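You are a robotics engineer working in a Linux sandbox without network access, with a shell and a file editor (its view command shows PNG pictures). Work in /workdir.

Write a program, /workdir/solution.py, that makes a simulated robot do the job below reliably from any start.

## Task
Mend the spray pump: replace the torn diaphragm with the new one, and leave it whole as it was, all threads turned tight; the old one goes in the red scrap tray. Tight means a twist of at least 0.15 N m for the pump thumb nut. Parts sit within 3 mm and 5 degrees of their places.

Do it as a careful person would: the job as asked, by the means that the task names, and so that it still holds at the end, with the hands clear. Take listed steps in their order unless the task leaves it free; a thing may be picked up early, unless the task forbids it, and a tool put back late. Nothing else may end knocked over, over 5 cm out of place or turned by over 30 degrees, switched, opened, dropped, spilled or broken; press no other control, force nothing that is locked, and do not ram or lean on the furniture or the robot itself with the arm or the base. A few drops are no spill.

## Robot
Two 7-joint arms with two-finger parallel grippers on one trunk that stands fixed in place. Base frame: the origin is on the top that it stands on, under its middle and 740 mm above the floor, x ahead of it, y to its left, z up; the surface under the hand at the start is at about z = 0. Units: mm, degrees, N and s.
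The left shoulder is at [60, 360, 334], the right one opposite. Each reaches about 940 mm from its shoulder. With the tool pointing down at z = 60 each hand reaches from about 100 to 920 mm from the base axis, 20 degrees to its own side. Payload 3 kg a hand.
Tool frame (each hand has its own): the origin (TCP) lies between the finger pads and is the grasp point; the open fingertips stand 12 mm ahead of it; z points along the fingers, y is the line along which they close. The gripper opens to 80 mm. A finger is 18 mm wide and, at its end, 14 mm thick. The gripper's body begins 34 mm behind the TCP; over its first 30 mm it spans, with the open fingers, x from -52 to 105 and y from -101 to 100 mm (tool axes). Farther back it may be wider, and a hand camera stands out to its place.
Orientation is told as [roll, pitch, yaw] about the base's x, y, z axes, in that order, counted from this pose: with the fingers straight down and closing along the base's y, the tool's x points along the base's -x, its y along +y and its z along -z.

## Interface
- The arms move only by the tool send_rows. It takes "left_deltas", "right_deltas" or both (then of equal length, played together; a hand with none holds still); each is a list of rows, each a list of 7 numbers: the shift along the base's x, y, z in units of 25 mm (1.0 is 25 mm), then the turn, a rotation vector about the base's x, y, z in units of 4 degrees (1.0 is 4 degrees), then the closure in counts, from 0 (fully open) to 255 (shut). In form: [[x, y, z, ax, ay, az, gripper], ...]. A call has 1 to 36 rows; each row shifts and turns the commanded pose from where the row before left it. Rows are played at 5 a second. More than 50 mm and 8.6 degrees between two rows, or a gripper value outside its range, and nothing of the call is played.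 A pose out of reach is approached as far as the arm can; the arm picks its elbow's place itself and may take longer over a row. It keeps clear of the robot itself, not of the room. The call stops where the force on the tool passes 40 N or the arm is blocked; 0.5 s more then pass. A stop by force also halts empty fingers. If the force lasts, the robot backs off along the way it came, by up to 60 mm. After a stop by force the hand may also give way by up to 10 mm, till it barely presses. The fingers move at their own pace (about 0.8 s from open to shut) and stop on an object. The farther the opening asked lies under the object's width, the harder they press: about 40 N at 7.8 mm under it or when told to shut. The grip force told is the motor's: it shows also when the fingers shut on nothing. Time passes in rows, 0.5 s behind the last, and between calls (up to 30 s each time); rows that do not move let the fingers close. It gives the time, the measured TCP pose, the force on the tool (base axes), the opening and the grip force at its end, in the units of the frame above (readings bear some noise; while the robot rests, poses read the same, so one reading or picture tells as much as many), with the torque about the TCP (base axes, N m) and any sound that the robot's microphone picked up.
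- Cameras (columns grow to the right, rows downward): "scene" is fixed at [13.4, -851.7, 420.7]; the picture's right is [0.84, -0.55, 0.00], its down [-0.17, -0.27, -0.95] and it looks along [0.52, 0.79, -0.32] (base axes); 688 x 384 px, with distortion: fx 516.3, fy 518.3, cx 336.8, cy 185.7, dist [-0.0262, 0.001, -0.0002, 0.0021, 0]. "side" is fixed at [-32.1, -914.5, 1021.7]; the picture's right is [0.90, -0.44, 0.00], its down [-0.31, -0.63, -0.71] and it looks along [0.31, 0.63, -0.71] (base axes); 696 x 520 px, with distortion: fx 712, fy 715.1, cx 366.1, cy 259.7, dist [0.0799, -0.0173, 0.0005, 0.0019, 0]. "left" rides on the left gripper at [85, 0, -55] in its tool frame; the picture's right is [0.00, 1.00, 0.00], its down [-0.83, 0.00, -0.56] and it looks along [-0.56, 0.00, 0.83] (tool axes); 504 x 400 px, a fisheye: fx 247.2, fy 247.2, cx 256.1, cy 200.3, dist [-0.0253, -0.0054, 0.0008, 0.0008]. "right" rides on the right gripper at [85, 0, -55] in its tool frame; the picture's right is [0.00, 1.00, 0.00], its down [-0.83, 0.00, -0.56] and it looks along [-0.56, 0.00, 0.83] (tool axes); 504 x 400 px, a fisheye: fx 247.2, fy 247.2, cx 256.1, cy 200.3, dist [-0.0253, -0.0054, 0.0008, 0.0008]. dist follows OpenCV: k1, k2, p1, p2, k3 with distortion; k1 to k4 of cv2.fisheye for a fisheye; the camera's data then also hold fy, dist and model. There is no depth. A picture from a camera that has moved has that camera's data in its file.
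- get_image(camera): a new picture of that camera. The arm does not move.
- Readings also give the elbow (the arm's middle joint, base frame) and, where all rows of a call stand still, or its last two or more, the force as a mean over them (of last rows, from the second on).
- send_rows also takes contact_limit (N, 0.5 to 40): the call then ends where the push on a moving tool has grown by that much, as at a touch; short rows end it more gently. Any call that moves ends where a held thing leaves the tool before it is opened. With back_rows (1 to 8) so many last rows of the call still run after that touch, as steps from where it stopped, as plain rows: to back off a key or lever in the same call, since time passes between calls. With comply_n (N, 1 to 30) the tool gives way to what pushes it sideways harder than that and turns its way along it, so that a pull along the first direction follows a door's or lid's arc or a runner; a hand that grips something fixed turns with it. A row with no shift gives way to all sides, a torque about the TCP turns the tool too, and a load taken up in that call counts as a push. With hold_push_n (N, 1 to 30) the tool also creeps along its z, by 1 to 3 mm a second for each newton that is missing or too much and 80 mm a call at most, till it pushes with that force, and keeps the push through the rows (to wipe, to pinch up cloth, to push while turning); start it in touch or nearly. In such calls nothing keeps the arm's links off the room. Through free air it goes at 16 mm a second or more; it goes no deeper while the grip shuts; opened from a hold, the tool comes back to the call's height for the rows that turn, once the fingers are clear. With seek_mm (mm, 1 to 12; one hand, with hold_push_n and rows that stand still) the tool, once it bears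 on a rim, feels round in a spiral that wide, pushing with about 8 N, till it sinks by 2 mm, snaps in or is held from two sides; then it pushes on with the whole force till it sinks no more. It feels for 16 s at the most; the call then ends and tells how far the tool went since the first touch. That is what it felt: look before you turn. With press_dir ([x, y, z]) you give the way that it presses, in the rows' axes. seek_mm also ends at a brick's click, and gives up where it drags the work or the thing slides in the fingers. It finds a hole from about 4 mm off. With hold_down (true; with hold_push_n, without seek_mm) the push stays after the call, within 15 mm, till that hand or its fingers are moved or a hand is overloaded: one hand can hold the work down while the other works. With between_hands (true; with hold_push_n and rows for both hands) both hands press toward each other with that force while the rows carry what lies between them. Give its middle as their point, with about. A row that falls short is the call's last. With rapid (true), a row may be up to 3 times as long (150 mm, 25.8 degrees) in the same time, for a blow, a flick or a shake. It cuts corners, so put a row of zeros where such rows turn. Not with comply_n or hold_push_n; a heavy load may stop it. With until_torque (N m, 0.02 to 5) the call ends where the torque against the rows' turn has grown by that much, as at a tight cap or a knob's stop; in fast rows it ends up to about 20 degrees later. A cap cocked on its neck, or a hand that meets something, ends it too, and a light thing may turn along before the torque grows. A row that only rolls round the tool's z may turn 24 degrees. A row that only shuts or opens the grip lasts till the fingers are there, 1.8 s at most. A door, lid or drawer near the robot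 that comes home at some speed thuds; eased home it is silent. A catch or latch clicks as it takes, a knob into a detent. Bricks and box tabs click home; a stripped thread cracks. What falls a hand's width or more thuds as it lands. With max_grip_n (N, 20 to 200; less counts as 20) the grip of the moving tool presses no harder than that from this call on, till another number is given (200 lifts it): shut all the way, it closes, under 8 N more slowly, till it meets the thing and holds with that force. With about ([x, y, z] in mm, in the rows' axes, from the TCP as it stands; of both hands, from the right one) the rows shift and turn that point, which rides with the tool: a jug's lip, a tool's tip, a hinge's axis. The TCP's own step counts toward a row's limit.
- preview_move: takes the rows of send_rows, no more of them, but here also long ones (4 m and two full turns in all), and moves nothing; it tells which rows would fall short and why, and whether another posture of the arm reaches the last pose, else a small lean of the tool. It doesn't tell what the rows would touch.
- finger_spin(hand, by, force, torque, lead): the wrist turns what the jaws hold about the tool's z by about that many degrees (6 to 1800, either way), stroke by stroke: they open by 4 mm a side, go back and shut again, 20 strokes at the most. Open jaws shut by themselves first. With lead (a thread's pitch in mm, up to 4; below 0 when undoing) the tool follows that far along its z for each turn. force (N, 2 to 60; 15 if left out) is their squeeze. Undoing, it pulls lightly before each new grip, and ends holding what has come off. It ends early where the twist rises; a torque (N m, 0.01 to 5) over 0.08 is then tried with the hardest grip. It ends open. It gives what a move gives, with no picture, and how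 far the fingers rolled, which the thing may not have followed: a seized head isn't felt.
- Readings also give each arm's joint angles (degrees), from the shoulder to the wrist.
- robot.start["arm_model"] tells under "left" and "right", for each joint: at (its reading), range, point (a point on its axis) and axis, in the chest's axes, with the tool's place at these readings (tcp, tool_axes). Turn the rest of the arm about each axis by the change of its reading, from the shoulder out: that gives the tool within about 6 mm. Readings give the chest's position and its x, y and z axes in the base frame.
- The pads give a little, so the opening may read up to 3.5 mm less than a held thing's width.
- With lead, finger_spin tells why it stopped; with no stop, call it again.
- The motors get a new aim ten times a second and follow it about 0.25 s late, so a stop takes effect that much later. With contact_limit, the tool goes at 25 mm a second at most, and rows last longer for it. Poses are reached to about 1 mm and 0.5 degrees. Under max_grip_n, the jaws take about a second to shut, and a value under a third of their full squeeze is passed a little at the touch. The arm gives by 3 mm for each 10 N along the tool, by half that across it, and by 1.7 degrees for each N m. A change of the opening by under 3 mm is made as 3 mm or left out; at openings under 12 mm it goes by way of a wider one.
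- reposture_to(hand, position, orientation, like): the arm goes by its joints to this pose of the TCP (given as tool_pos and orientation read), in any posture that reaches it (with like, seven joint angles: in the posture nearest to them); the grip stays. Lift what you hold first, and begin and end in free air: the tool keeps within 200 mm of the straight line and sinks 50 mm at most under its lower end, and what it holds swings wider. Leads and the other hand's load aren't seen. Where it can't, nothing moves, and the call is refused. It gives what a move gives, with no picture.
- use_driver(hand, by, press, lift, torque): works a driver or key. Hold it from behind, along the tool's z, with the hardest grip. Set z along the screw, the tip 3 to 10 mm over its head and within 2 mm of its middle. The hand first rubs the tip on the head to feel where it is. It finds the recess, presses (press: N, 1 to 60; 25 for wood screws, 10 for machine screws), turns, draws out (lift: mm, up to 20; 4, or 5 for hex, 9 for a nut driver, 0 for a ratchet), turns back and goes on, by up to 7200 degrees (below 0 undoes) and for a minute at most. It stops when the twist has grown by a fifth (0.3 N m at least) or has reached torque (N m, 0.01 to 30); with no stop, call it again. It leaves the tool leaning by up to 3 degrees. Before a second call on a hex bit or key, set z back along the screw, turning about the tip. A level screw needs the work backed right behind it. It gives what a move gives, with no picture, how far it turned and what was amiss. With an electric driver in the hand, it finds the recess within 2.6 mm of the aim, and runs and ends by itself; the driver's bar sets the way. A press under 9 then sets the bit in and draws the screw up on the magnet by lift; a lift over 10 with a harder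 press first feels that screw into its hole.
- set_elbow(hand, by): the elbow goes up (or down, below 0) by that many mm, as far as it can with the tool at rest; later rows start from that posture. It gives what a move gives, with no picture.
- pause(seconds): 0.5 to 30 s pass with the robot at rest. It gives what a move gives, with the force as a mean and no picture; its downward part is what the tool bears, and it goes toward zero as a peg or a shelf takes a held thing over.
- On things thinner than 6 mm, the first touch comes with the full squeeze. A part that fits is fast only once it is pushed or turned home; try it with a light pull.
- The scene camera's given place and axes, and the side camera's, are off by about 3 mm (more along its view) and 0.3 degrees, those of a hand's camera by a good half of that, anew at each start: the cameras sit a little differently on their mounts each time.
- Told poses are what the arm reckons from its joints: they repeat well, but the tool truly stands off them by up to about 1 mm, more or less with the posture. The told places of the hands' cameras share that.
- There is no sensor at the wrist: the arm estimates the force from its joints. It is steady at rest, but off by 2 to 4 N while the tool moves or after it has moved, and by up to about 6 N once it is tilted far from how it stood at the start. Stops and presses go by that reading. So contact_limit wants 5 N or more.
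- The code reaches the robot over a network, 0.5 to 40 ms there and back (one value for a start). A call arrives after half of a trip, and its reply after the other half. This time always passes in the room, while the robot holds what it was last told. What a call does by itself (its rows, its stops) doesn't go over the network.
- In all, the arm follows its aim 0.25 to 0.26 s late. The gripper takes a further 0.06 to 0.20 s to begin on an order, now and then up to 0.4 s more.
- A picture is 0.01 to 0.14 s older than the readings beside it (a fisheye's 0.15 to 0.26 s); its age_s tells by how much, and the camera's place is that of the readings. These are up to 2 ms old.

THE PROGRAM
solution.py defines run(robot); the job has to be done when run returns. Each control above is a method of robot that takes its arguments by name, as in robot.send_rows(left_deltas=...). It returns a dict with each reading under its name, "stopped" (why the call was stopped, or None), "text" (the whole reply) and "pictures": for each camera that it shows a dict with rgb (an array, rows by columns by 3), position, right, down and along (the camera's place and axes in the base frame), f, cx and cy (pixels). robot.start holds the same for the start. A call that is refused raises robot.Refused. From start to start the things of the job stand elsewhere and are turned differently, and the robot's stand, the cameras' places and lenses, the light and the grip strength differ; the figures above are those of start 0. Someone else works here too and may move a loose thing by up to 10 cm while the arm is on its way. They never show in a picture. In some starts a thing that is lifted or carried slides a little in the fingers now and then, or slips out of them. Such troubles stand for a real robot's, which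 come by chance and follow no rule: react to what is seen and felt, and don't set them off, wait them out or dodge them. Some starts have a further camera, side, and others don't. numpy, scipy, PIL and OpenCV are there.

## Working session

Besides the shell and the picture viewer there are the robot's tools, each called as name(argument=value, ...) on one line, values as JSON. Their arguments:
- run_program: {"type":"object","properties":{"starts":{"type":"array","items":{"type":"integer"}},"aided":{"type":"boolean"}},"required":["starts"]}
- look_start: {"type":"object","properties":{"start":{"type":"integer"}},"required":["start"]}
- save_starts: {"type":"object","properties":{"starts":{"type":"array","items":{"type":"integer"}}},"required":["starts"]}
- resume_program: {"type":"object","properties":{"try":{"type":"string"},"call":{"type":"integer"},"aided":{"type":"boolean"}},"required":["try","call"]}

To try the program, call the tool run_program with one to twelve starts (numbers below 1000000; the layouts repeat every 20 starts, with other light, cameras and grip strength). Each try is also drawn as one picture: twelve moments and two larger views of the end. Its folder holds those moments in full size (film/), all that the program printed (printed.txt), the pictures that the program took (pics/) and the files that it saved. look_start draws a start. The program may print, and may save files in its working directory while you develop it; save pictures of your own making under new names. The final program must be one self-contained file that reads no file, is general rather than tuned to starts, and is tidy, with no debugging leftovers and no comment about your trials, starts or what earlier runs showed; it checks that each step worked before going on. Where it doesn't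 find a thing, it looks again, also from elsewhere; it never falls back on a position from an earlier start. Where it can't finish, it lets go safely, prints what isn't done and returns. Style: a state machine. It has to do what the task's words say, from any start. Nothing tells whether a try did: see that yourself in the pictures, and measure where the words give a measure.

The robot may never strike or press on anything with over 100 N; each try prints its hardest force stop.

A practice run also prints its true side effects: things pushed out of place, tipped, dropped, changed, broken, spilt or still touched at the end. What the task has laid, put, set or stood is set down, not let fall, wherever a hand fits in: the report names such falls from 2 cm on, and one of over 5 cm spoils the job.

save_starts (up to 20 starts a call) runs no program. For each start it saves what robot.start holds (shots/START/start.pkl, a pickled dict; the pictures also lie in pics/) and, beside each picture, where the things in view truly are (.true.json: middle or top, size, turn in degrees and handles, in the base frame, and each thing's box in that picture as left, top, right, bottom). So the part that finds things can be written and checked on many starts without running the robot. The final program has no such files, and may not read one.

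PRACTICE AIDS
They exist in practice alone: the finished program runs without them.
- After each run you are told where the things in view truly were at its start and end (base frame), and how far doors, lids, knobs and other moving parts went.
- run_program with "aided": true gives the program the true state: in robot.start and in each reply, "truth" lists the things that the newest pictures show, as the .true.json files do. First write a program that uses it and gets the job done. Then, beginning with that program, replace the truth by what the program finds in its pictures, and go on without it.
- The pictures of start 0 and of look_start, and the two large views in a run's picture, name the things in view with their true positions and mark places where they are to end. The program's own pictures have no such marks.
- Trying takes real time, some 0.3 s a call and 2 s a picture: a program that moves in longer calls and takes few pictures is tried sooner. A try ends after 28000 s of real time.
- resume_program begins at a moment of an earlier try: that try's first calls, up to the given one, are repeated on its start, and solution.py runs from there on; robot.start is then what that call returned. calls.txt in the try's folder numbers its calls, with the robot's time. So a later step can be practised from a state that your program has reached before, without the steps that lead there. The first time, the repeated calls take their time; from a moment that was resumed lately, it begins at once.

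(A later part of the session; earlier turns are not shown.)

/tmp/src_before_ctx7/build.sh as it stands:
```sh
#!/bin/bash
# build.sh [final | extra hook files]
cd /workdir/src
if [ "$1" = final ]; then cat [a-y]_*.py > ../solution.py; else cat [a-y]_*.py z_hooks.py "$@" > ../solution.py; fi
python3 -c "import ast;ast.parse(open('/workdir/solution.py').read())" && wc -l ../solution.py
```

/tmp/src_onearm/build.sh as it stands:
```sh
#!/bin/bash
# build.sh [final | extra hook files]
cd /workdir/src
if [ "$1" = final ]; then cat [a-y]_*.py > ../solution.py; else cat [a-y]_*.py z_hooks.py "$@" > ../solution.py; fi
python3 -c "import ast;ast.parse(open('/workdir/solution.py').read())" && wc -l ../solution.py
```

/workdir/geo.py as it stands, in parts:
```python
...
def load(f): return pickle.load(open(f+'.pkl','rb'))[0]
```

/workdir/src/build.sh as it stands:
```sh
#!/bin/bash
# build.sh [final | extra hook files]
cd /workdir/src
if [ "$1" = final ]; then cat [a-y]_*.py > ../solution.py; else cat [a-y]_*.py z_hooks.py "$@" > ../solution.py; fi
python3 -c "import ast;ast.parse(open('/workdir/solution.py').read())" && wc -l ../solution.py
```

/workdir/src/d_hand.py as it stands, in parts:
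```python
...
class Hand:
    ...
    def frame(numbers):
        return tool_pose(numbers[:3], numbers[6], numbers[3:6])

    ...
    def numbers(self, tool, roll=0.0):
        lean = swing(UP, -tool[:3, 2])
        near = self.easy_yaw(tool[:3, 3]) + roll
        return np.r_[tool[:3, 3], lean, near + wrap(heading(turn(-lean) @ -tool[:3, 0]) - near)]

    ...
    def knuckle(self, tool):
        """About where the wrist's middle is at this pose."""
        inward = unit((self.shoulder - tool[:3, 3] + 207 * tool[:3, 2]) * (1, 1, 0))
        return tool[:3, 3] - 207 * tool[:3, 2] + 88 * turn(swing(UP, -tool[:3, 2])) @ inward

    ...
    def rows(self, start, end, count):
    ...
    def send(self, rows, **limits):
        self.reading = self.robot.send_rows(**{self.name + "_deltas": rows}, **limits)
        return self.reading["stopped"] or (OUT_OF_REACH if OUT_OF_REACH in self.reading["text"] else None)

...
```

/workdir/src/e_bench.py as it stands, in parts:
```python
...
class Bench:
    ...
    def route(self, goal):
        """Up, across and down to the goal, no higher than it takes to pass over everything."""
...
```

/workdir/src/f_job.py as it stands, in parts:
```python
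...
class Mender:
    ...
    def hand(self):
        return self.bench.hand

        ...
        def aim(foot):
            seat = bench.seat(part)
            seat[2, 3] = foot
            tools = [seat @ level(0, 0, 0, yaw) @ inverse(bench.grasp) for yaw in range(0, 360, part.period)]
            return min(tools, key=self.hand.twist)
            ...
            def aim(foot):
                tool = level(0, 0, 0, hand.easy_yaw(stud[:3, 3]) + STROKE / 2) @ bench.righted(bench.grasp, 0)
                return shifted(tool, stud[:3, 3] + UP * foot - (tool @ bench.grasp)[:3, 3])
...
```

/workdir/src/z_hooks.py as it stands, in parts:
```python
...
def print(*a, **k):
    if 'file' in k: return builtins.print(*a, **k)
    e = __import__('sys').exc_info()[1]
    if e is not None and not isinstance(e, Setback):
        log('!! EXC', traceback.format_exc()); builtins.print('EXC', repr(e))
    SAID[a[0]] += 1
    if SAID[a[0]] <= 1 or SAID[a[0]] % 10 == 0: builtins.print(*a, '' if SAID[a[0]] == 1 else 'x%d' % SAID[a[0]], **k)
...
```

```bash
cd /workdir/src; sed -n 1,300p f_job.py
```

```text
# ---------------------------------------------------------------------------- the job

READY, RESTING = (330, 60, 380), (380, 680, 420)
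LOOKOUTS = [(330, 60, 0), (330, -200, 0), (400, 260, -45), (300, -60, -150), (380, -280, -100), (330, 100, -120)]
NUT_GRIP_HEIGHT = 91.5
STROKE = 240
THREAD_STROKES = 8
TIGHT_TORQUES = (0.3, 0.3, 0.3, 0.25, 0.25, 0.2)
FACET_STEP = 17  # the nut has facets, and the pads slip on its corners: each new try grips elsewhere
MOST_SETBACKS = 40


class Mender:
    """The state machine. Each state is a method that gives the next state, or None at the end.

    The left hand does the job; the right one fetches a part that the left cannot see or get at.
    """

    def __init__(self, robot):
        self.left, self.right = Hand(robot, "left"), Hand(robot, "right")
        self.bench = Bench(self.left)
        self.part = None
        self.width = self.grip_opening = 0.0
        self.setbacks = 0
        self.stuck = False

    def run(self):
        state = self.make_room
        while state:
            try:
                state = state()
            except Exception as trouble:  # a setback, a refused call, or a picture that nothing can be made of
                print(f"{state.__name__}, {self.part.name if self.part else 'pump'}: {trouble}")
                self.setbacks += 1
                if isinstance(trouble, Snag) and self.part and self.part.place != "pump":
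                    self.part.snags += 1
                if state == self.give_up:
                    break
                state = self.regroup if self.setbacks < MOST_SETBACKS else self.give_up

    # ------------------------------------------------------------------ small steps

    @property
    def hand(self):
        return self.bench.hand

    def use(self, hand):
        """Make this the working hand, after taking the other one out of its way."""
        other = self.hand
        if hand is not other:
            self.go(other.plumb(other.mirrored(READY)))
            other.cruise(RESTING)
            self.bench.hand = hand
            hand.cruise(READY)

    def lookouts(self):
        return [tool_pose(self.hand.mirrored((x, y, 320)), yaw * self.hand.side) for x, y, yaw in LOOKOUTS]

    def look_from(self, tools):
        views = []
        for tool in tools:
            self.go(tool)
            views.append(self.hand.look())
        return views

    def check_held(self, stopped=None):
        bench = self.bench
        if bench.held and (self.hand.opening < self.grip_opening - 6 or "left the tool" in (stopped or "")):
            part = bench.held
            part.pose, part.place, bench.held = self.hand.measured @ bench.grasp, "lost", None
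            raise Setback("it slipped out of the fingers")

    def touch(self, tool, force, step=2.0):
        """Move gently toward a pose. Gives whether something stopped the hand."""
        stopped = self.hand.try_move(tool, step, contact_limit=force)
        self.check_held(stopped)
        if stopped == OUT_OF_REACH:
            raise halted(stopped)
        return bool(stopped)

    def go(self, goal):
        """Go over everything to a pose, stepping aside where the arm cannot keep to the way."""
        for _ in range(4):
            for tool in self.bench.route(goal):
                stopped = self.hand.try_move(tool, 20 if self.bench.held else 35)
                self.check_held(stopped)
                if stopped:
                    break
            else:
                return
            if stopped != OUT_OF_REACH or not self.step_aside():
                break
        raise halted(stopped)

    def step_aside(self):
        aside = self.bench.sidestep()
        if aside is not None:
            self.check_held(self.hand.try_move(aside, 5, contact_limit=20))
        return aside is not None

    def rise(self, height):
        """Lift the empty hand, stepping aside where the arm cannot go straight up."""
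        hand = self.hand
        for _ in range(4):
            stopped = hand.try_move(shifted(hand.tool, UP * max(0, height - hand.aim[2])), 5, contact_limit=20)
            if stopped != OUT_OF_REACH or not self.step_aside():
                return

    def close_in(self, tool):
        if self.touch(tool, 9, 5) and np.linalg.norm(self.hand.measured[:3, 3] - tool[:3, 3]) > 2:
            raise Setback("the fingers met something on the way in")

    def shut_on(self, part, width):
        soft = part.squashes(width)
        self.hand.jaws(0, SOFT_GRIP_FORCE if soft else GRIP_FORCE)
        self.width, self.grip_opening = width, self.hand.opening
        if not (0.45 * width if soft else width - 5) < self.grip_opening < width + 5:
            raise Setback(f"the jaws shut to {self.grip_opening:.0f} mm instead of {width:.0f} mm")

    def take(self, part):
        """Count the part between the shut jaws as held, lift it free and see how it sits."""
        bench, hand = self.bench, self.hand
        bench.held, bench.grasp, part.place = part, inverse(hand.measured) @ part.pose, "hand"
        part.snags = 0
        lowest = part.shape.lowest(part.pose)
        rise = STUD_TOP + 6 - lowest if gap(part.pose, bench.pump) < 60 else 25
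        if self.touch(shifted(hand.tool, UP * max(rise, 5)), 18, 5):
            raise Setback("it catches on something")
        self.study_grasp()

    def study_grasp(self):
        """Measure how the held part sits in the fingers. Gives whether the picture was clear."""
        bench, view = self.bench, self.hand.look()
        self.check_held()
        shape = bench.held.shape
        pitched = [nudged(view.tool, np.array([0, 0, 0, 0, pitch, 0]), UP * 3) @ bench.grasp
                   for pitch in (0, -6, 6, -15, 15, -30, 30, -45, 45)]
        spread = np.array([3, 0, 3, 0, 6, 8 * (bench.held.period == 180)])
        matched = Matcher(shape, [view]).climb(np.array(pitched), spread, view.tool[:3, :3], rivals=3)
        frame, agreeing = best_fit(shape, [*pitched, *matched], [view], GRIPPED, view.tool)
        if agreeing > 0.45:
            bench.grasp = inverse(view.tool) @ frame
        return agreeing > 0.6

    def pick(self, part):
        """Take a part in its usual grip, or in any if it has to be moved first. Gives whether it is the usual one."""
        bench, hand, grip = self.bench, self.hand, None
        for attempt in range(5):
            grip = bench.usual_grip(part) or bench.any_grip(part) or grip
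            if grip is None:
                if part.snags:
                    self.push_clear(part)
                raise Snag("there was no way to take hold of it")
            tool, width, usual = grip
            above, before = backed(tool, 60), part.middle
            if attempt and np.abs(apply(above - hand.tool, PALM.corners)).max() < 15:
                break
            hand.jaws(wide(width))
            self.go(above)
            views = [self.hand.look()]
            if not (bench.see_seated(part, views) if part.place == "pump" else bench.see_unmoved(part, views)
                    or part.place == "table" and bench.see_level(part, views)):
                raise Setback("it is not where it was")
            shift = part.middle - before
            grip = Grip(shifted(tool, shift), width, usual) if np.linalg.norm(shift) < 5 else None
        hand.jaws(wide(width))
        self.go(above)
        self.close_in(tool)
        if part.place == "table":
            before = part.pose
            if not bench.see_unmoved(part, [self.hand.look()]) or gap(before, part.pose) > 3:
                raise Setback("it was moved as the hand came")
        self.shut_on(part, width)
        self.take(part)
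        return usual

    def push_clear(self, part):
        start, end = self.bench.shove(part)
        if start is not None:
            self.hand.jaws(0)
            self.go(shifted(start, UP * 40))
            self.close_in(start)
            self.touch(end, 10, 4)
            pushed = self.hand.measured[:3, 3] - start[:3, 3]
            part.pose = shifted(part.pose, pushed)
            self.touch(shifted(self.hand.tool, UP * 40 - 8 * unit(pushed)), 20, 5)

    def let_go(self, place):
        bench, hand = self.bench, self.hand
        part = bench.held
        part.pose, part.place, bench.held = hand.measured @ bench.grasp, place, None
        hand.jaws(wide(self.width))
        hand.try_move(backed(hand.tool, 60), 5, contact_limit=20)

    def put_down_here(self):
        self.hand.try_move(shifted(self.hand.tool, -UP * self.hand.aim[2]), 5, contact_limit=6)
        self.let_go("lost")

    def lay(self, plan, above):
        """Carry the held part to where plan says, and lower it until it bears on what is below."""
        tool = None
        for attempt in range(4):
            tool = plan(wide(self.width), tool)
            if tool is None:
                raise Setback("there is no room to set it down")
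            if attempt and np.abs(apply(shifted(tool, UP * above) - self.hand.tool, PALM.corners)).max() < 25:
                break
            self.go(shifted(tool, UP * above))
            self.study_grasp()
        self.go(shifted(tool, UP * above))
        self.touch(shifted(tool, -UP * 4), 6)
        return self.hand.measured[2, 3] - tool[2, 3]

    def park(self):
        """Set the held part down on the table, and see that it stays there."""
        bench, part = self.bench, self.bench.held
        self.lay(bench.parking, 20)
        upright = tilt(self.hand.measured @ bench.grasp) < 15
        self.let_go("table" if upright else "lost")
        if upright and not bench.see_unmoved(part, [self.hand.look()]):
            part.place = "lost"

    def see_tray(self):
        bench, view = self.bench, self.hand.look()
        hidden = [(bench.held.shape, view.tool @ bench.grasp)] if bench.held else []
        frame, agreeing = fit_edges(TRAY, bench.tray, [view], LEVEL, blockers=hidden)
        if agreeing < 0.4:
            self.go(shifted(self.hand.tool, UP * 130))
            view = self.hand.look()
            frame, agreeing = find_level(Matcher(TRAY, [view]), ["red"])
            if agreeing < 0.3:
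                raise Setback("the tray is not to be seen")
        bench.tray = level(*frame[:2, 3], 0, heading(frame[:3, 0]))

    def thread_on(self, aim):
        """Lower the held part over the studs; aim gives the hand's pose for a height of the part's foot."""
        bench, hand = self.bench, self.hand
        part, top = bench.held, bench.pump[2, 3] + STUD_TOP
        bottom = top - 6 if part in bench.nuts else bench.seat(part)[2, 3]
        for shift in ((0, 0, 0), (0, 0, 0), (1.2, 0, 0), (-1.2, 0, 0), (0, 1.2, 0), (0, -1.2, 0)):
            self.go(aim(top + 6))
            if not self.study_grasp() or angle_between(bench.grasp[:3, 2], -UP) > 8:
                raise Setback("it sits badly in the fingers")
            self.go(shifted(aim(top + 6), shift))
            for force in (6, 12, 20):
                self.touch(shifted(aim(bottom - 2.5), shift), force)
                foot = (hand.measured @ bench.grasp)[2, 3]
                if foot < bottom + (3.5 if part in bench.nuts else 2):
                    return
                if foot > top - 4:
                    break
            self.touch(shifted(hand.tool, UP * (top + 6 - foot)), 25, 5)
        raise Setback("it does not go onto the studs")

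    def at_stud(self, nut, roll, lift=0.0):
        """The hand's pose on a nut's stud, with the wrist rolled from the middle of its range."""
        place = apply(self.bench.pump, (nut.seat[0, 3], 0, NUT_GRIP_HEIGHT + lift))
        return tool_pose(place, self.hand.easy_yaw(place) + roll)

    def reach_nut(self, nut, roll):
        self.hand.jaws(32)
        self.go(self.at_stud(nut, roll, 45))
        if not self.bench.see_seated(nut, [self.hand.look()]):
            raise Setback("it is not on its stud")
        self.close_in(self.at_stud(nut, roll))

    def leave_nut(self, nut):
        self.hand.move(backed(self.hand.tool, 45), 15)
        if not self.bench.see_seated(nut, [self.hand.look()]):
            raise Setback("it is no longer on its stud")

    def search_round(self, spot, count):
        """Look round a spot for the part, and at the parts there that it may have hit. Gives whether it is seen."""
        bench, part = self.bench, self.part
        part.place = "lost"
        views = self.look_from(bench.viewpoints(spot[:3, 3], (150, 130, 180)[self.setbacks % 3], count))
        if not views:
            return False
        for other in bench.parts:
            if other.place == "table" and gap(other.pose, spot) < 130 and not bench.see_unmoved(other, views):
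                other.place = "lost"
        return bench.see_anyhow(part, views)

    # ------------------------------------------------------------------ states

    def make_room(self):
        """Lift both hands over everything, and put the right one out of the way."""
        for hand, place in ((self.right, RESTING), (self.left, READY)):
            hand.move(shifted(hand.tool, UP * max(0, place[2] - hand.aim[2])))
            hand.cruise(place)
        return self.survey

    def survey(self):
        """Look over the table, from more and more places, till the pump, the tray and the new diaphragm are found."""
        bench, views = self.bench, []
        bench.pump = None
        for tool in self.lookouts():
            self.hand.move(tool)
```

```bash
cd /workdir/src; sed -n 300,600p f_job.py; cat z_hooks.py; cat x_drop.txt; cat dev.py
```

```text
            self.hand.move(tool)
            views.append(self.hand.look())
            if len(views) < 2:
                continue
            stands = [level(x, y, 0, heading((x, y)) - 90 + skew)
                      for x in range(350, 900, 25) for y in range(-600, 601, 50) for skew in range(-45, 46, 15)]
            leaflet, agreeing = find_level(Matcher(LEAFLET, views), ["paper"], frames=stands)
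            bench.leaflet = leaflet if agreeing > 0.25 else None
            known = bench.things()
            pump, pump_agreeing = find_level(Matcher(PUMP, views, known), ["red"])
            tray, tray_agreeing = find_level(Matcher(TRAY, views, known), ["red"])
            if pump_agreeing > 0.55 and tray_agreeing > 0.3 and bench.see_level(bench.new, views):
                bench.pump, bench.tray = pump, tray
                for part in bench.parts[:-1]:
                    part.pose = bench.seat(part)
                return self.calibrate
        print("The pump, the tray or the new diaphragm is not to be seen.")
        return self.give_up

    def calibrate(self):
        """Look at the pump from several sides, to learn its exact place and the camera's seat on the hand."""
        bench = self.bench
        views = self.look_from(bench.viewpoints(bench.pump[:3, 3], 140, 5))
        if len(views) < 3:
            raise Setback("too few places to see it from")
        pump, _ = fit_edges(PUMP, bench.pump, views, LEVEL)
        pump, agreeing = fit_edges(PUMP, level(*pump[:2, 3], 0, heading(pump[:3, 0])), views, (5, 5, 0.01, 0.2, 0.2, 3),
                                   mount_spread=MOUNT)
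        if agreeing < 0.6:
            raise Setback("its pictures do not agree")
        self.hand.mount, self.hand.calibrated = views[0].mount, True
        bench.pump = level(*apply(pump, UP * 70) - UP * 70, heading(pump[:3, 0]))
        for part in bench.parts[:-1]:
            part.pose = bench.seat(part)
        return self.choose

    def calibrate_other(self):
        """Learn the seat of the second hand's camera from the pump's body, whose place is known by now."""
        bench, hand = self.bench, self.hand
        hand.calibrated = True
        views = self.look_from(bench.viewpoints(bench.pump[:3, 3], 140, 5))
        if len(views) >= 3:
            stack = [part.thing for part in bench.parts if part.place == "pump"]
            pump, _ = fit_edges(BODY, bench.pump, views, LEVEL / 4, blockers=stack)
            if fit_edges(BODY, pump, views, (2, 2, 0.01, 0.2, 0.2, 1), blockers=stack, mount_spread=MOUNT)[1] > 0.5:
                hand.mount = views[0].mount
        return self.choose

    def choose(self):
        """Pick the next step from where the parts are."""
        self.hand.unwind()
        bench = self.bench
        stack = [*bench.nuts, bench.head, bench.valve]
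        astray = sorted((part for part in bench.parts if part.place == "astray"), key=lambda part: -part.middle[2])
        lost = [part for part in bench.parts if part.place == "lost"]
        steps = [(part, self.find) for part in lost if not part.sought]
        steps += [(part, self.discard if part is bench.torn and not part.snags % 2 else self.set_aside)
                  for part in astray]
        steps += [(part, self.set_aside) for part in bench.parts if part.place == "table" and part.snags % 2]
        steps += [(part, self.find) for part in lost[self.setbacks % max(len(lost), 1):]]
        if bench.torn.place == "pump":
            steps += [(part, self.unscrew if part in bench.nuts else self.set_aside)
                      for part in stack if part.place == "pump"]
        steps += [(bench.torn, self.discard)] * (bench.torn.place != "tray")
        steps += [(part, self.fit) for part in (bench.new, bench.valve, bench.head) if part.place != "pump"]
        steps += [(nut, self.screw_on) for nut in bench.nuts if nut.place != "pump" or nut.strokes < THREAD_STROKES]
        steps += [(nut, self.tighten) for nut in sorted(bench.nuts, key=lambda nut: nut.proofs) if nut.proofs < 3]
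        part, state = steps[0] if steps else (None, self.inspect)
        self.part = None
        self.use(self.right if part and part.snags % 2 and part.place != "pump" else self.left)
        if not self.hand.calibrated:
            return self.calibrate_other
        self.part = part
        return state

    def unscrew(self):
        """Undo a nut stroke by stroke till a light pull lifts it, and stand it on the table."""
        nut, hand = self.part, self.hand
        self.reach_nut(nut, -STROKE / 2)
        for _ in range(2 * THREAD_STROKES):
            self.shut_on(nut, nut.width)
            hand.move(self.at_stud(nut, STROKE / 2, 0.5))
            nut.strokes -= 1
            if nut.strokes < -THREAD_STROKES:
                free = not self.touch(self.at_stud(nut, STROKE / 2, 10), 7)
                if free:
                    nut.pose = shifted(self.bench.seat(nut), UP * 14.5)
                    self.take(nut)
                    self.park()
                    return self.choose
                hand.move(self.at_stud(nut, STROKE / 2, 0.5))
            hand.jaws(32)
            hand.move(self.at_stud(nut, -STROKE / 2))
        raise Setback("it does not come off")

    def set_aside(self):
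        """Put a part on the table: off the pump, or from wherever it fell."""
        self.pick(self.part)
        self.park()
        return self.choose

    def discard(self):
        """Lay the torn diaphragm in the tray."""
        bench, part = self.bench, self.part
        self.pick(part)
        if angle_between(bench.grasp[:3, 2], -UP) > 15:
            self.park()
            return self.choose
        tool = bench.tray_spot(wide(self.width))
        if tool is not None:
            self.go(shifted(tool, UP * 35))
            self.see_tray()
        self.lay(bench.tray_spot, 35)
        self.let_go("tray")
        part.pose = level(*part.pose[:2, 3], TRAY_FLOOR, heading(part.pose[:3, 0]))
        view = self.hand.look()
        frame, agreeing = fit_edges(TRAY, bench.tray, [view], LEVEL)
        if agreeing > 0.3:
            bench.tray = frame
        if not (agreeing > 0.3 and bench.see_unmoved(part, [view]) and bench.in_tray(part)):
            raise Setback("it does not lie in the tray")
        return self.choose

    def fit(self):
        """Put a plate or the new diaphragm on the studs."""
        bench, part = self.bench, self.part
        if not self.pick(part):
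            self.park()
            return self.choose

        def aim(foot):
            seat = bench.seat(part)
            seat[2, 3] = foot
            tools = [seat @ level(0, 0, 0, yaw) @ inverse(bench.grasp) for yaw in range(0, 360, part.period)]
            return min(tools, key=self.hand.twist)
        self.thread_on(aim)
        self.let_go("pump")
        if not bench.see_seated(part, [self.hand.look()]):
            raise Setback("it does not sit on its seat")
        return self.choose

    def screw_on(self):
        """Set a nut on its stud and run it most of the way down."""
        bench, hand, nut = self.bench, self.hand, self.part
        nut.strokes = max(nut.strokes, 0)
        if nut.place == "pump":
            self.reach_nut(nut, STROKE / 2)
        elif not self.pick(nut):
            self.park()
            return self.choose
        else:
            nut.strokes = nut.proofs = 0
            stud = level(*bench.seat(nut)[:2, 3])

            def aim(foot):
                tool = level(0, 0, 0, hand.easy_yaw(stud[:3, 3]) + STROKE / 2) @ bench.righted(bench.grasp, 0)
                return shifted(tool, stud[:3, 3] + UP * foot - (tool @ bench.grasp)[:3, 3])
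            self.thread_on(aim)
            start = hand.tool
            if fingers(21).lowest(start) > bench.seat(bench.head)[2, 3] + 21.5:
                for angle in np.linspace(0, STROKE, 5)[1:]:
                    hand.move(stud @ level(0, 0, -0.9 * angle / STROKE, -angle) @ inverse(stud) @ start)
                nut.strokes = 1
            nut.pose, nut.place, bench.held = shifted(bench.seat(nut), UP * 5), "pump", None
            hand.jaws(32)
            hand.move(self.at_stud(nut, hand.aim[6] - hand.easy_yaw(stud[:3, 3]), 0.5))
        while nut.strokes < THREAD_STROKES:
            hand.move(self.at_stud(nut, STROKE / 2, 0.5))
            self.shut_on(nut, nut.width)
            hand.move(self.at_stud(nut, -STROKE / 2, -0.1))
            nut.strokes += 1
            hand.jaws(32)
        self.leave_nut(nut)
        return self.choose

    def tighten(self):
        """Turn a nut till the twist has risen. It counts as proved once that happens again at once, or twice more."""
        nut, hand = self.part, self.hand
        self.reach_nut(nut, STROKE / 2)
        for attempt, torque in enumerate(TIGHT_TORQUES):
            rolled, stopped = hand.spin(by=90 if nut.proofs else 420, force=30, torque=torque)
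            roll = STROKE / 2 - FACET_STEP * (attempt + 1)
            hand.move(tool_pose(hand.aim[:3], hand.easy_yaw(hand.aim) + roll, hand.aim[3:6]))
            hand.move(self.at_stud(nut, roll))
            if "twist" in stopped or "too hard" in stopped:
                self.leave_nut(nut)
                if (inverse(self.bench.seat(nut)) @ nut.pose)[2, 3] > 2.5:
                    break
                nut.proofs += 2 if rolled < 40 else 1
                return self.choose
        raise Setback("it does not turn tight on its seat")

    def inspect(self):
        """See from two sides that the pump is whole, and take the hand away."""
        bench = self.bench
        views = self.look_from(bench.viewpoints(bench.pump[:3, 3], 140, 2))
        for self.part in (bench.head, *bench.nuts):
            if not bench.see_seated(self.part, views or [self.hand.look()]):
                raise Setback("it is not in its place")
        self.go(self.hand.plumb(bench.pump[:3, 3] + UP * 300))
        print("The pump is mended and the torn diaphragm lies in the tray.")
        return None

    def find(self):
        """Look for a lost part round where it last was, then over the whole table."""
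        bench, part = self.bench, self.part
        self.hand.jaws(80)
        last, part.sought = part.pose, True
        found = self.search_round(last, 3)
        if not found or gap(part.pose, last) > 70:
            found = found or bench.see_anyhow(part, self.look_from(self.lookouts()))
            found = found and self.search_round(part.pose, 5)
        if not found:
            part.pose = last
            raise Snag("it is not to be seen")
        part.sought = False
        return self.choose

    def regroup(self):
        """After a setback: put down what is held, back away, and doubt where the part is."""
        bench, hand = self.bench, self.hand
        if bench.held and self.stuck:
            self.put_down_here()
        elif bench.held:
            self.stuck = True
            hand.unwind()
            if self.touch(shifted(hand.tool, UP * 40), 18, 5):
                self.let_go("lost")
            else:
                self.park()
        else:
            hand.jaws(min(80, max(hand.opening + 10, wide(self.width))))
            if self.part:
                self.part.place = "lost"
            self.rise(130)
        self.stuck = False
        return self.choose if self.left.calibrated else self.survey

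    def give_up(self):
        """Let go, lift the hand clear and tell what is left to do."""
        bench, hand = self.bench, self.hand
        left = ["the torn diaphragm is not in the tray"] * (bench.torn.place != "tray")
        left += [f"the {part.name} is not on the pump" for part in bench.parts
                 if part is not bench.torn and part.place != "pump"]
        left += [f"the {nut.name} is not tight" for nut in bench.nuts if nut.strokes and not nut.proofs]
        print("Not done: " + "; ".join(left or ["the last check of the pump failed"]) + ".")
        if bench.held:
            self.put_down_here()
        hand.jaws(min(80, hand.opening + 14))
        self.rise(250)
        return None


def run(robot):
    Mender(robot).run()


# ======== development hooks (not part of the final program)
import pickle, time
np.set_printoptions(precision=1, suppress=True, linewidth=220)
LOG = open('log.txt', 'w')
DEV = dict(n=0, state='', m=None, carry=0)
def log(*a):
    print('%7.1f' % DEV['m'].hand.reading['t'], *a, file=LOG, flush=True)
_print = print
def six(T): return np.r_[T[:3, 3], Rotation.from_matrix(T[:3, :3]).as_rotvec(degrees=True)]
def brief(T): return 'None' if T is None else '%s yaw %.1f tilt %.1f' % (T[:3, 3], heading(T[:3, 0]), tilt(T))
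def hook(cls, name, after=None, before=None):
    f = getattr(cls, name)
    def g(self, *a, **k):
        if before: before(self, *a, **k)
        r = f(self, *a, **k)
        if after: after(r, self, *a, **k)
        return r
    g.__name__ = name
    setattr(cls, name, g)
def _init(r, m, robot): DEV['m'] = m
hook(Mender, '__init__', _init)
for _n in 'survey calibrate calibrate_other unscrew set_aside discard fit screw_on tighten inspect find regroup give_up'.split():
    def _b(m, n=_n):
        DEV['state'] = n
        e = __import__('sys').exc_info()[1]
        log('==', n, m.part.name if m.part else '', m.part.place if m.part else '', '!! RIGHT' * (m.hand.name == 'right'))
    hook(Mender, _n, before=_b)
def _si(r, e, *a):
    if DEV['m']: log('!! SETBACK', *a)
def _sinit(self, *a):
    Exception.__init__(self, *a); _si(None, self, *a)
Setback.__init__ = _sinit
def _look(v, h):
    m = DEV['m']
    DEV['n'] += 1
    b = m.bench
    pickle.dump(dict(hand=h.name, pic=v.lens, tool=v.tool, opening=m.hand.opening, balance=v.balance, mount=v.mount, pump=b.pump, tray=b.tray, leaflet=b.leaflet,
                     parts=[(p.place, p.pose) for p in b.parts], grasp=b.grasp, held=b.parts.index(b.held) if b.held else None, truth=m.hand.reading.get('truth')),
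                open('%03d_%s.pkl' % (DEV['n'], DEV['state']), 'wb'))
hook(Hand, 'look', _look)
_fe = fit_edges
def fit_edges(*a, **k):
    r = _fe(*a, **k); DEV['ag'] = r[1]; return r
_bf = best_fit
def best_fit(*a, **k):
    r = _bf(*a, **k); DEV['ag'] = r[1]; DEV['fit'] = r[0]; return r
for _n in 'see_seated see_unmoved see_level see_anyhow'.split():
    hook(Bench, _n, lambda r, b, p, v, n=_n: log('  #%d' % DEV['n'], n, p.name, bool(r), 'ag %.2f' % DEV.get('ag', -1), p.place,
         brief(p.pose) if n != 'see_seated' else six(inverse(b.seat(p)) @ DEV['fit'])))
hook(Mender, 'study_grasp', lambda r, m: log('  #%d grasp' % DEV['n'], r, 'ag %.2f' % DEV['ag'], m.bench.grasp[:3, 3], 'up', m.bench.grasp[:3, 2] * 57.3, 'yaw %.1f' % heading(-m.bench.grasp[:3, 0]), 'op', m.hand.opening))
hook(Mender, 'survey', lambda r, m: log('  pump', brief(m.bench.pump), 'tray', brief(m.bench.tray), 'leaf', brief(m.bench.leaflet)))
hook(Mender, 'calibrate', lambda r, m: log('  pump', brief(m.bench.pump), 'ag %.2f' % DEV['ag'], 'mount', m.hand.mount[:3, 3]))
hook(Mender, 'touch', lambda r, m, tool, force, step=2: log('  touch', force, r, m.hand.measured[:3, 3], 'short %.1f' % np.linalg.norm(m.hand.measured[:3, 3] - tool[:3, 3]), 'F', m.hand.reading[m.hand.name + '_ft_force']))
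hook(Mender, 'see_tray', lambda r, m: log('  #%d tray' % DEV['n'], brief(m.bench.tray), 'ag %.2f' % DEV['ag']))
hook(Hand, 'spin', lambda r, h, **k: log('  spin', r))
hook(Hand, 'send', lambda r, h, *a, **k: r and 'as much as was asked' not in r and log('  !! stop', r[:150], h.measured[:3, 3], re.findall(r'\(row \d+: ([^;]*)', h.reading['text'])[:1], h.joints))
hook(Bench, 'any_grip', lambda r, b, p: log('  any_grip', None if r is None else (b.hand.numbers(r[0]), r[1], 'slant', b.set_down(p, inverse(r[0]) @ p.pose, wide(r[1]))[1])))
hook(Bench, 'parking', lambda r, b, *o: log('  parking', None if r is None else b.hand.numbers(r)))
hook(Bench, 'tray_spot', lambda r, b, *o: log('  tray_spot', None if r is None else b.hand.numbers(r)))
def truths(m, name=None):
    tr = m.hand.reading.get('truth') or []
    return [(t['name'][-9:], t.get('centre'), t.get('yaw'), t.get('tilt')) for t in tr if name is None or name in t['name']]
def _nuts(r, h, **k):
    log('  grip', h.reading['left_grip_force'], 'nuts', [t['yaw'] for t in (h.robot.get_image(camera='left').get('truth') or []) if 'nut' in t['name']])
hook(Hand, 'spin', _nuts)
hook(Mender, 'shut_on', lambda r, m, p, w: DEV.get('g') or log('  grip force', m.hand.reading['left_grip_force']) or DEV.update(g=1))
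hook(Hand, 'unwind', before=lambda h: h.contorted and log('  !! unwind', h.joints), after=lambda r, h: h.contorted and log('  !! unwind failed', h.joints))
hook(Bench, 'shove', lambda r, b, p: log('  !! shove', None if r[0] is None else (b.hand.numbers(r[0]), r[1][:3, 3])))
import builtins, collections, traceback
SAID = collections.Counter()
def print(*a, **k):
    if 'file' in k: return builtins.print(*a, **k)
    e = __import__('sys').exc_info()[1]
    if e is not None and not isinstance(e, Setback):
        log('!! EXC', traceback.format_exc()); builtins.print('EXC', repr(e))
    SAID[a[0]] += 1
    if SAID[a[0]] <= 1 or SAID[a[0]] % 10 == 0: builtins.print(*a, '' if SAID[a[0]] == 1 else 'x%d' % SAID[a[0]], **k)
hook(Hand, 'swing_to', lambda r, h, p: DEV['m'] and log('  swing' if r else '  !! swing refused', h.name, p, h.joints))
# injected drops (testing only)
import random as _r
_send = Hand.send
DROP = dict(n=0, rng=None)
def _dsend(self, rows, **limits):
    m = DEV['m']
    if DROP['rng'] is None: DROP['rng'] = _r.Random(str(self.robot.start['left_tool_pos']) + 'SALT3')
    rng = DROP['rng']
    moving = len(rows) >= 2 and sum(np.linalg.norm(r[:3]) for r in rows) > 0.6
    down = sum(r[2] for r in rows) < -0.1
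    if m and m.bench.held and moving and not down and DROP['n'] < 6 and rng.random() < (0.1 if limits else 0.22 if abs(sum(r[2] for r in rows)) < 0.3 else 0.08):
        DROP['n'] += 1
        k = rng.randrange(len(rows))
        loose = float(np.clip((80 - m.width - 14) / 80 * 255, 0, 255))
        rest = [r[:6] + [loose] for r in rows[k:k + 3]]
        _send(self, rows[:k] + rest + [[0.0] * 6 + [loose]] * 3)
        _send(self, [[0.0] * 6 + [loose]] * 2)
        log('!! INJECT drop of', m.bench.held.name, self.measured[:3, 3])
        return 'the held thing left the tool'
    return _send(self, rows, **limits)
Hand.send = _dsend
def _truth(r, m):
    tr = m.hand.robot.get_image(camera='scene').get('truth') or []
    key = m.part.name.split()[0] if 'nut' not in m.part.name else 'nut'
    key = 'head' if 'head' in m.part.name else key
    log('  !! truth', [(t.get('centre'), t.get('yaw'), t.get('tilt')) for t in tr if key in t['name']], '| seen', apply(m.part.pose, m.part.shape.middle), m.part.place)
hook(Mender, 'search_round', lambda r, m, *a: _truth(r, m))
import glob,pickle,os,sys
H=os.path.dirname(os.path.abspath(__file__))
for f in sorted(glob.glob(H+'/[a-y]_*.py')): exec(compile(open(f).read(),f,'exec'))
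np.set_printoptions(precision=2,suppress=True,linewidth=200)
def loadv(f,balance=None,mount=None):
    p,pos,R,op,tr=pickle.load(open(f,'rb'));v=View(p,pose(pos,R),op,balance,mount);v.truth=tr;v.name=os.path.basename(f)[:-4];return v
def tags(run,t): return sorted(glob.glob('/workdir/runs/%s/*%s.pkl'%(run,t)))
def draw(v,items,scale=3,box=None,reach=4,blockers=()):
    im=(255*(np.clip(v.rgb,0,255)/255)**0.6).astype(np.uint8)[...,::-1]
    im=cv2.resize(im,None,fx=scale,fy=scale,interpolation=cv2.INTER_CUBIC);al=[]
    for sh,T in items:
        pts,n,px,k=edge_matches(sh,T,v,reach,[b for b in items if b[0] is not sh or b[1] is not T]+list(blockers))
        for a in px: cv2.circle(im,tuple(np.round((a+.5)*scale-.5).astype(int)),1,(255,0,255),-1)
        for a in v.project(apply(T,pts)): cv2.circle(im,tuple(np.round((a+.5)*scale-.5).astype(int)),1,(0,255,0),-1)
        al.append(v.project(apply(T,sh.corners)))
    if box is None:
        al=np.vstack(al);box=[*np.maximum(al.min(0)-12,0),*(al.max(0)+12)]
    x0,y0,x1,y1=[int(b*scale) for b in box];im=im[y0:y1,x0:x1].copy()
    if im.size==0: im=np.zeros((20,20,3),np.uint8)
    cv2.putText(im,v.name,(3,14),0,0.5,(0,255,255));return im
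def sheet(ims,nc,out='/workdir/v/m.png'):
    rows=[]
    for i in range(0,len(ims),nc):
        r=ims[i:i+nc];h=max(a.shape[0] for a in r);rows.append(np.hstack([cv2.copyMakeBorder(a,0,h-a.shape[0],0,2,0) for a in r]))
    w=max(r.shape[1] for r in rows);cv2.imwrite(out,np.vstack([cv2.copyMakeBorder(r,0,2,0,w-r.shape[1],0) for r in rows]))
def loadd(run,n):
    f=glob.glob('/workdir/runs/%s/%03d_*.pkl'%(run,n))[0];d=pickle.load(open(f,'rb'))
    v=View(d['pic'],d['tool'],d['opening'],d['balance'],d['mount']);v.name=os.path.basename(f)[:-4];v.d=d;return v
def raw(v,scale=1.0,box=None):
    im=(255*(np.clip(v.rgb,0,255)/255)**0.7).astype(np.uint8)[...,::-1]
    if box: im=im[box[1]:box[3],box[0]:box[2]]
    im=cv2.resize(im,None,fx=scale,fy=scale,interpolation=cv2.INTER_CUBIC);cv2.putText(im,v.name,(3,14),0,0.5,(0,255,255));return im
class FakeHand(Hand):
    def __init__(self,tool,name='left'):
        self.name,self.side=name,1 if name=='left' else -1;self.shoulder=np.array([60.,360*self.side,334]);self.reading={name+'_opening':80.};self.closure=0;self.aim=self.numbers(tool)
    def reaches(self,tools): return True
def bench_of(v):
    d=v.d;b=Bench(FakeHand(v.tool,d.get('hand','left')));b.pump,b.tray,b.leaflet=d['pump'],d['tray'],d['leaflet']
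    for p,(pl,T) in zip(b.parts,d['parts']): p.place,p.pose=pl,T
    b.grasp=d['grasp'];b.held=None if d['held'] is None else b.parts[d['held']];return b
```

```bash
cd /workdir/runs; ls | tail -20; ls 043_start78 | head -80 | tr '\n' ' '; echo; ls 043_start78/film; grep -n "" 043_start78/log.txt | sed -n 40,90p | cut -c1-200
```

```text
039_start68
039_start88
040_start60
040_start61
040_start63
040_start64
040_start67
040_start68
040_start71
040_start74
041_start63
042_start63
043_start62
043_start63
043_start65
043_start67
043_start69
043_start72
043_start73
043_start78
001_survey.pkl 002_survey.pkl 003_calibrate.pkl 004_calibrate.pkl 005_calibrate.pkl 006_calibrate.pkl 007_calibrate.pkl 008_unscrew.pkl 009_unscrew.pkl 010_unscrew.pkl 011_unscrew.pkl 012_unscrew.pkl 013_unscrew.pkl 014_unscrew.pkl 015_unscrew.pkl 016_set_aside.pkl 017_set_aside.pkl 018_find.pkl 019_find.pkl 020_find.pkl 021_set_aside.pkl 022_set_aside.pkl 023_set_aside.pkl 024_find.pkl 025_find.pkl 026_find.pkl 027_set_aside.pkl 028_set_aside.pkl 029_find.pkl 030_find.pkl 031_find.pkl 032_find.pkl 033_find.pkl 034_find.pkl 035_find.pkl 036_find.pkl 037_set_aside.pkl 038_set_aside.pkl 039_set_aside.pkl 040_set_aside.pkl 041_discard.pkl 042_discard.pkl 043_discard.pkl 044_discard.pkl 045_discard.pkl 046_fit.pkl 047_fit.pkl 048_fit.pkl 049_fit.pkl 050_fit.pkl 051_fit.pkl 052_fit.pkl 053_fit.pkl 054_fit.pkl 055_fit.pkl 056_fit.pkl 057_fit.pkl 058_fit.pkl 059_fit.pkl 060_fit.pkl 061_screw_on.pkl 062_screw_on.pkl 063_screw_on.pkl 064_find.pkl 065_find.pkl 066_find.pkl 067_screw_on.pkl 068_screw_on.pkl 069_screw_on.pkl 070_screw_on.pkl 071_screw_on.pkl 072_screw_on.pkl 073_screw_on.pkl 074_screw_on.pkl 075_screw_on.pkl 076_screw_on.pkl 077_tighten.pkl 078_tighten.pkl 079_tighten.pkl 080_tighten.pkl 
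00_0s.png
01_35s.png
02_71s.png
03_128s.png
04_184s.png
05_259s.png
06_343s.png
07_473s.png
08_596s.png
09_736s.png
10_864s.png
11_1006s.png
40:  252.3 !! SETBACK it slipped out of the fingers
41:  252.3 == regroup pump head lost 
42:  255.1 == find pump head lost 
43:  265.7   #20 see_unmoved inlet thumb nut True ag 0.79 table [292.4  22.    0.4] yaw 150.4 tilt 0.0
44:  265.7   #20 see_seated pump head False ag 0.47 lost [-0.3 -0.5 -2.8  0.2  3.8  0.5]
45:  265.7   #20 see_anyhow pump head True ag 0.59 astray [331.2 -10.5  20.6] yaw 8.4 tilt 179.7
46:  265.7   !! truth [([332.0, -17.0, 10.0], 9.0, 180)] | seen [332.1 -16.8  10.7] astray
47:  265.7 == set_aside pump head astray 
48:  265.7   any_grip (array([355. ,  -7. ,  22.7,   4.3, -29.7,   0. ,   8.4]), 54, 'slant', 95)
49:  280.6   #21 see_unmoved pump head True ag 0.90 astray [331.6 -10.1  19.8] yaw 8.5 tilt 179.5
50:  280.6   any_grip (array([355.3,  -6.5,  22.3,   4.5, -29.7,   0. ,   8.5]), 54, 'slant', 95)
51:  286.3   touch 9 False [355.1  -6.   21.8] short 0.7 F [-3.0, 0.2, 1.6]
52:  289.1   touch 18 False [355.3  -5.6  46.4] short 1.3 F [-3.5, 1.1, -0.6]
53:  290.1   #22 grasp True ag 0.94 [ 22.4  -0.3 -10.9] up [28.6  0.3 49.6] yaw -0.5 op 53.6
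54:  290.1   parking [409.9 214.2  25.   10.4  54.1  -0.  -10.3]
55:  298.7   #23 grasp True ag 0.97 [ 22.3  -0.2 -10.8] up [28.6  0.3 49.7] yaw -0.8 op 53.6
56:  298.7   parking [425.1 228.4  25.1  12.7  53.6  -0.  -12.8]
57:  303.7   touch 6 True [425.  228.2  25.4] short 4.3 F [-1.0, -0.2, 1.5]
58:  307.7 == find pump head lost 
59:  320.6   #26 see_seated pump head False ag 0.61 lost [-0.2 -0.6  3.  -2.3  1.9 -1.9]
60:  320.6   #26 see_anyhow pump head True ag 0.69 astray [362.2 250.3  20.5] yaw -1.8 tilt 179.8
61:  320.6   !! truth [([362.0, 243.0, 10.0], -2.0, 180)] | seen [362.  243.8  10.5] astray
62:  320.6 == set_aside pump head astray 
63:  320.6   any_grip (array([395.7, 249.2,  22.9,   1.4,  50. ,  -0. ,  -1.9]), 54, 'slant', 70)
64:  334.2   #27 see_unmoved pump head True ag 0.89 astray [362.3 250.1  20.5] yaw -1.8 tilt 179.3
65:  334.2   any_grip (array([393.9, 249.1,  21.7,   1.5,  50. ,  -0. ,  -1.9]), 54, 'slant', 70)
66:  339.8   touch 9 False [394.  249.4  21.4] short 0.4 F [1.5, -0.2, 0.0]
67:  342.6   touch 18 False [393.7 249.   46.6] short 0.3 F [0.8, 0.0, -2.3]
68:  343.7   #28 grasp True ag 0.83 [19.7 -0.2 25.2] up [-44.4   0.3  36.3] yaw -0.5 op 53.6
69:  343.7   parking [ 430.9  188.6   75.9   -0.    59.3    0.  -180.4]
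70:  350.0 !! INJECT drop of pump head [410.6 221.1  94.8]
71:  350.0 !! SETBACK it slipped out of the fingers
72:  350.0 == regroup pump head lost 
73:  353.1   !! unwind [126.9, -62.8, -107.7, 120.8, -29.4, 95.9, -33.8]
74:  360.3   swing left [420.1 217.5 300. ] [21.4, -26.3, 0.1, 150.4, 0.2, 55.6, -45.4]
75:  360.3 == find pump head lost 
76:  372.9   #31 see_seated pump head False ag 0.64 lost [-0.3 -1.1 -1.   5.1  1.7 -2.2]
77:  372.9   #31 see_level pump head True ag 0.94 table [326.6 129.5   1.3] yaw -16.8 tilt 0.2
78:  372.9   #31 see_anyhow pump head True ag 0.94 table [326.6 129.5   1.3] yaw -16.8 tilt 0.2
79:  372.9   !! truth [([329.0, 135.0, 10.0], -16.0, 0)] | seen [328.4 135.6  11.3] table
80:  393.9   #36 see_unmoved inlet thumb nut True ag 0.92 table [291.7  22.5   0.7] yaw 152.2 tilt 0.0
81:  393.9   #36 see_seated pump head False ag 0.52 lost [-0.4 -0.2 -2.9  4.5  3.7 -0.4]
82:  393.9   #36 see_level pump head True ag 0.95 table [326.9 129.    1. ] yaw -16.7 tilt 0.2
83:  393.9   #36 see_anyhow pump head True ag 0.95 table [326.9 129.    1. ] yaw -16.7 tilt 0.2
84:  393.9   !! truth [([329.0, 135.0, 10.0], -16.0, 0)] | seen [328.8 135.1  11. ] table
85:  393.9 == set_aside valve plate pump 
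86:  407.8   #37 see_seated valve plate True ag 0.97 pump [-0.2  0.   0.6  0.1 -0.1 -0. ]
87:  411.7   touch 9 False [229.4 -99.3  59.7] short 0.9 F [0.1, -0.3, 0.2]
88:  415.0   touch 18 False [229.9 -99.8  93.2] short 0.3 F [0.1, 0.9, -1.0]
89:  416.0   #38 grasp True ag 0.96 [ 0.1  0.1 14. ] up [  0.2  -0.1 -57.3] yaw -0.1 op 53.2
90:  416.0   parking [214.9  59.8  14.    0.2   0.1  -0.  -90.3]
```

```bash
cd /workdir/runs/043_start78; ls | grep -v pkl; grep -n "" calls.txt | awk '$0 ~ /2[6-9][0-9]\.[0-9]|30[0-9]\.[0-9]/' | cut -c1-160 | head -70; cat /workdir/src/x_load.txt; cat /workdir/src/x_exp2.txt
```

```text
calls.txt
film
film.png
log.txt
pics
printed.txt
solution.py
184:184 260.6 s pause
185:185 260.6 s get_image
186:186 262.1 s send_rows
187:187 263.1 s pause
188:188 263.1 s get_image
189:189 264.7 s send_rows
190:190 265.7 s pause
191:191 265.7 s get_image
192:192 269.2 s get_image
193:193 270.5 s preview_move
194:194 271.6 s send_rows
195:195 278.9 s send_rows
196:196 279.6 s send_rows
197:197 280.6 s pause
198:198 280.7 s get_image
199:199 281.9 s preview_move
200:200 282.6 s send_rows
201:201 283.4 s send_rows
202:202 286.3 s send_rows
203:203 287.6 s send_rows
204:204 289.1 s send_rows
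205:205 290.1 s pause
206:206 290.1 s get_image
207:207 291.4 s preview_move
208:208 293.0 s send_rows
209:209 296.1 s send_rows
210:210 297.6 s send_rows
211:211 298.7 s pause
212:212 298.7 s get_image
213:213 299.1 s preview_move
214:214 300.0 s send_rows
215:215 300.7 s send_rows
216:216 303.7 s send_rows
217:217 304.6 s send_rows
218:218 307.7 s send_rows
219:219 309.0 s send_rows
220:220 309.1 s preview_move
221:221 309.1 s preview_move
222:222 309.1 s preview_move
def restore(robot, f, **places):
    d = pickle.load(open('/workdir/runs/' + f, 'rb'))
    m = Mender(robot); b = m.bench
    b.pump, b.tray, b.leaflet = d['pump'], d['tray'], d['leaflet']
    for p, (pl, T) in zip(b.parts, d['parts']): p.place, p.pose = pl, T
    m.left.calibrated = True
    h = m.left if d['hand'] == 'left' else m.right
    h.mount, h.balance, h.calibrated = d['mount'], d['balance'], True
    b.hand = h
    for h in (m.left, m.right): h.closure = float(np.clip((80 - h.opening) / 80 * 255, 0, 255))
    return m
def verbose_reaches():
    def reaches(self, tools):
        points = [self.aim, *map(self.numbers, tools)]
        rows = [row for start, end in zip(points, points[1:]) for row in self.rows(start, end, 1 + int(np.linalg.norm((end - start)[3:]) / 60))]
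        t = self.robot.preview_move(**{self.name + "_deltas": rows})["text"]
        log('PV', points[-1], 'h %.0f' % points[2][2] if len(points) > 3 else '', len(rows), t[:400].replace('\n', ' '))
        return 'fall short' not in t
    Hand.reaches = reaches
def run(robot):
    h = Hand(robot, 'right'); h.closure = 255.0
    print(h.aim, h.joints, robot.start['right_elbow'], [j['range'] for j in robot.start['arm_model']['right']['joints']] if 'arm_model' in robot.start else '')
    for ch in (np.r_[0,0,0,0,0,0,-24.], np.r_[0,0,0,0,0,0,-24.],np.r_[0,0,0,0,0,0,24.]):
        h.send(h.rows(h.aim, h.aim + ch, 4)); print(h.reading['text'][:260].replace('\n',' '), h.joints); h.aim_at_reading(); print(h.aim)
    for by in (-60, 120):
        try:
            h.reading = robot.set_elbow(hand='right', by=by); print(h.reading['text'][:100], h.joints)
        except robot.Refused as e: print('refused', e)
    for like in ([0,0,0,130,0,50,-45], None):
        try:
            h.reading = robot.reposture_to(hand='right', position=[400,-300,330], orientation=[0,0,-45], **(dict(like=like) if like else {})); print(h.reading['text'][:100], h.joints)
        except robot.Refused as e: print('refused', e)
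```

View /workdir/runs/043_start78/film/06_343s.png

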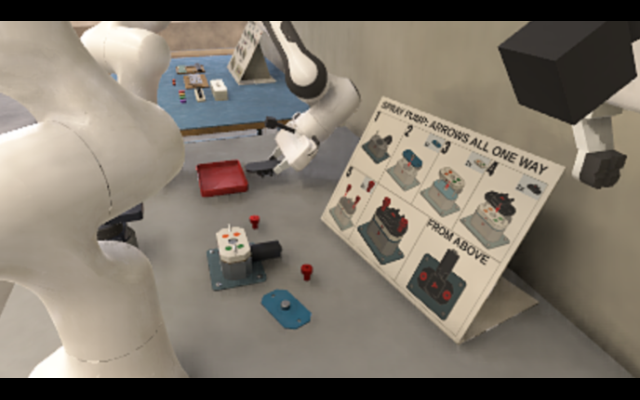

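```bash
cd /workdir/src; cat > x_exp2.txt <<'EOF'
def run(robot):
    m = restore(robot, '043_start78/022_set_aside.pkl')
    d = pickle.load(open('/workdir/runs/043_start78/022_set_aside.pkl', 'rb'))
    b = m.bench; b.held, b.grasp = b.head, d['grasp']; m.part = b.head; m.width = 54; m.grip_opening = m.hand.opening
    m.hand.closure = 255.0
    h = m.hand
    h.aim = h.numbers(h.measured)
    start = h.aim.copy()
    goal = h.frame(np.array([409.9, 214.2, 45., 10.4, 54.1, 0, -10.3]))
    pts = [start] + [h.numbers(t) for t in b.route(goal)]
    for a, e in zip(pts, pts[1:]):
        n = int(np.ceil(max(np.linalg.norm((e - a)[:3]) / 20, (np.linalg.norm((e - a)[3:6]) + abs((e-a)[6])) / 8, 1)))
        for r in h.rows(a, e, n):
            h.send([r])
            tr = robot.get_image(camera='scene').get('truth') or []
            print(h.numbers(h.measured), h.joints, h.reading['left_elbow'], 'kn', h.knuckle(h.measured), [(t['centre'], t['yaw']) for t in tr if 'leaf' in t['name'] or 'sheet' in t['name'] or 'card' in t['name']], h.reading['left_ft_force'])
EOF
./build.sh x_load.txt x_exp2.txt; python3 - <<'EOF'
import pickle,glob
d=pickle.load(open(glob.glob('/workdir/shots/0/start.pkl')[0],'rb'))
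print(d['arm_model']['left'])
import json
print([t['name'] for t in json.load(open(glob.glob('/workdir/shots/0/pics/*scene.true.json')[0]))] if glob.glob('/workdir/shots/0/pics/*scene.true.json') else glob.glob('/workdir/shots/0/*/*'))
EOF
```

```text
1964 ../solution.py
{'at': [19.77, 12.26, 4.34, 103.9, -0.94, 63.89, 24.35], 'range': [[-164.0, 164.0], [-99.0, 99.0], [-164.0, 164.0], [6.0, 174.0], [-164.0, 164.0], [-33.0, 179.0], [-209.0, 119.0]], 'point': [[60.0, 360.0, 0.0], [60.0, 360.0, 0.0], [123.1, 337.3, 308.8], [196.7, 304.2, 291.4], [544.2, 147.8, 196.4], [544.2, 147.8, 196.4], [624.2, 111.3, 89.3]], 'axis': [[0.0, 0.0, -1.0], [0.3383, 0.9411, 0.0], [-0.1998, 0.0718, -0.9772], [0.4069, 0.9133, -0.0161], [-0.8172, 0.3718, 0.4403], [0.4135, 0.9105, -0.0013], [0.0008, 0.0011, 1.0]], 'slides': [False, False, False, False, False, False, False], 'tcp': [624.1, 111.2, -10.7], 'tool_axes': [[-1.0, 0.0014, 0.0008], [0.0014, 1.0, -0.0011], [-0.0008, -0.0011, -1.0]]}Traceback (most recent call last):
  File "<stdin>", line 5, in <module>
TypeError: string indices must be integers, not 'str'
```

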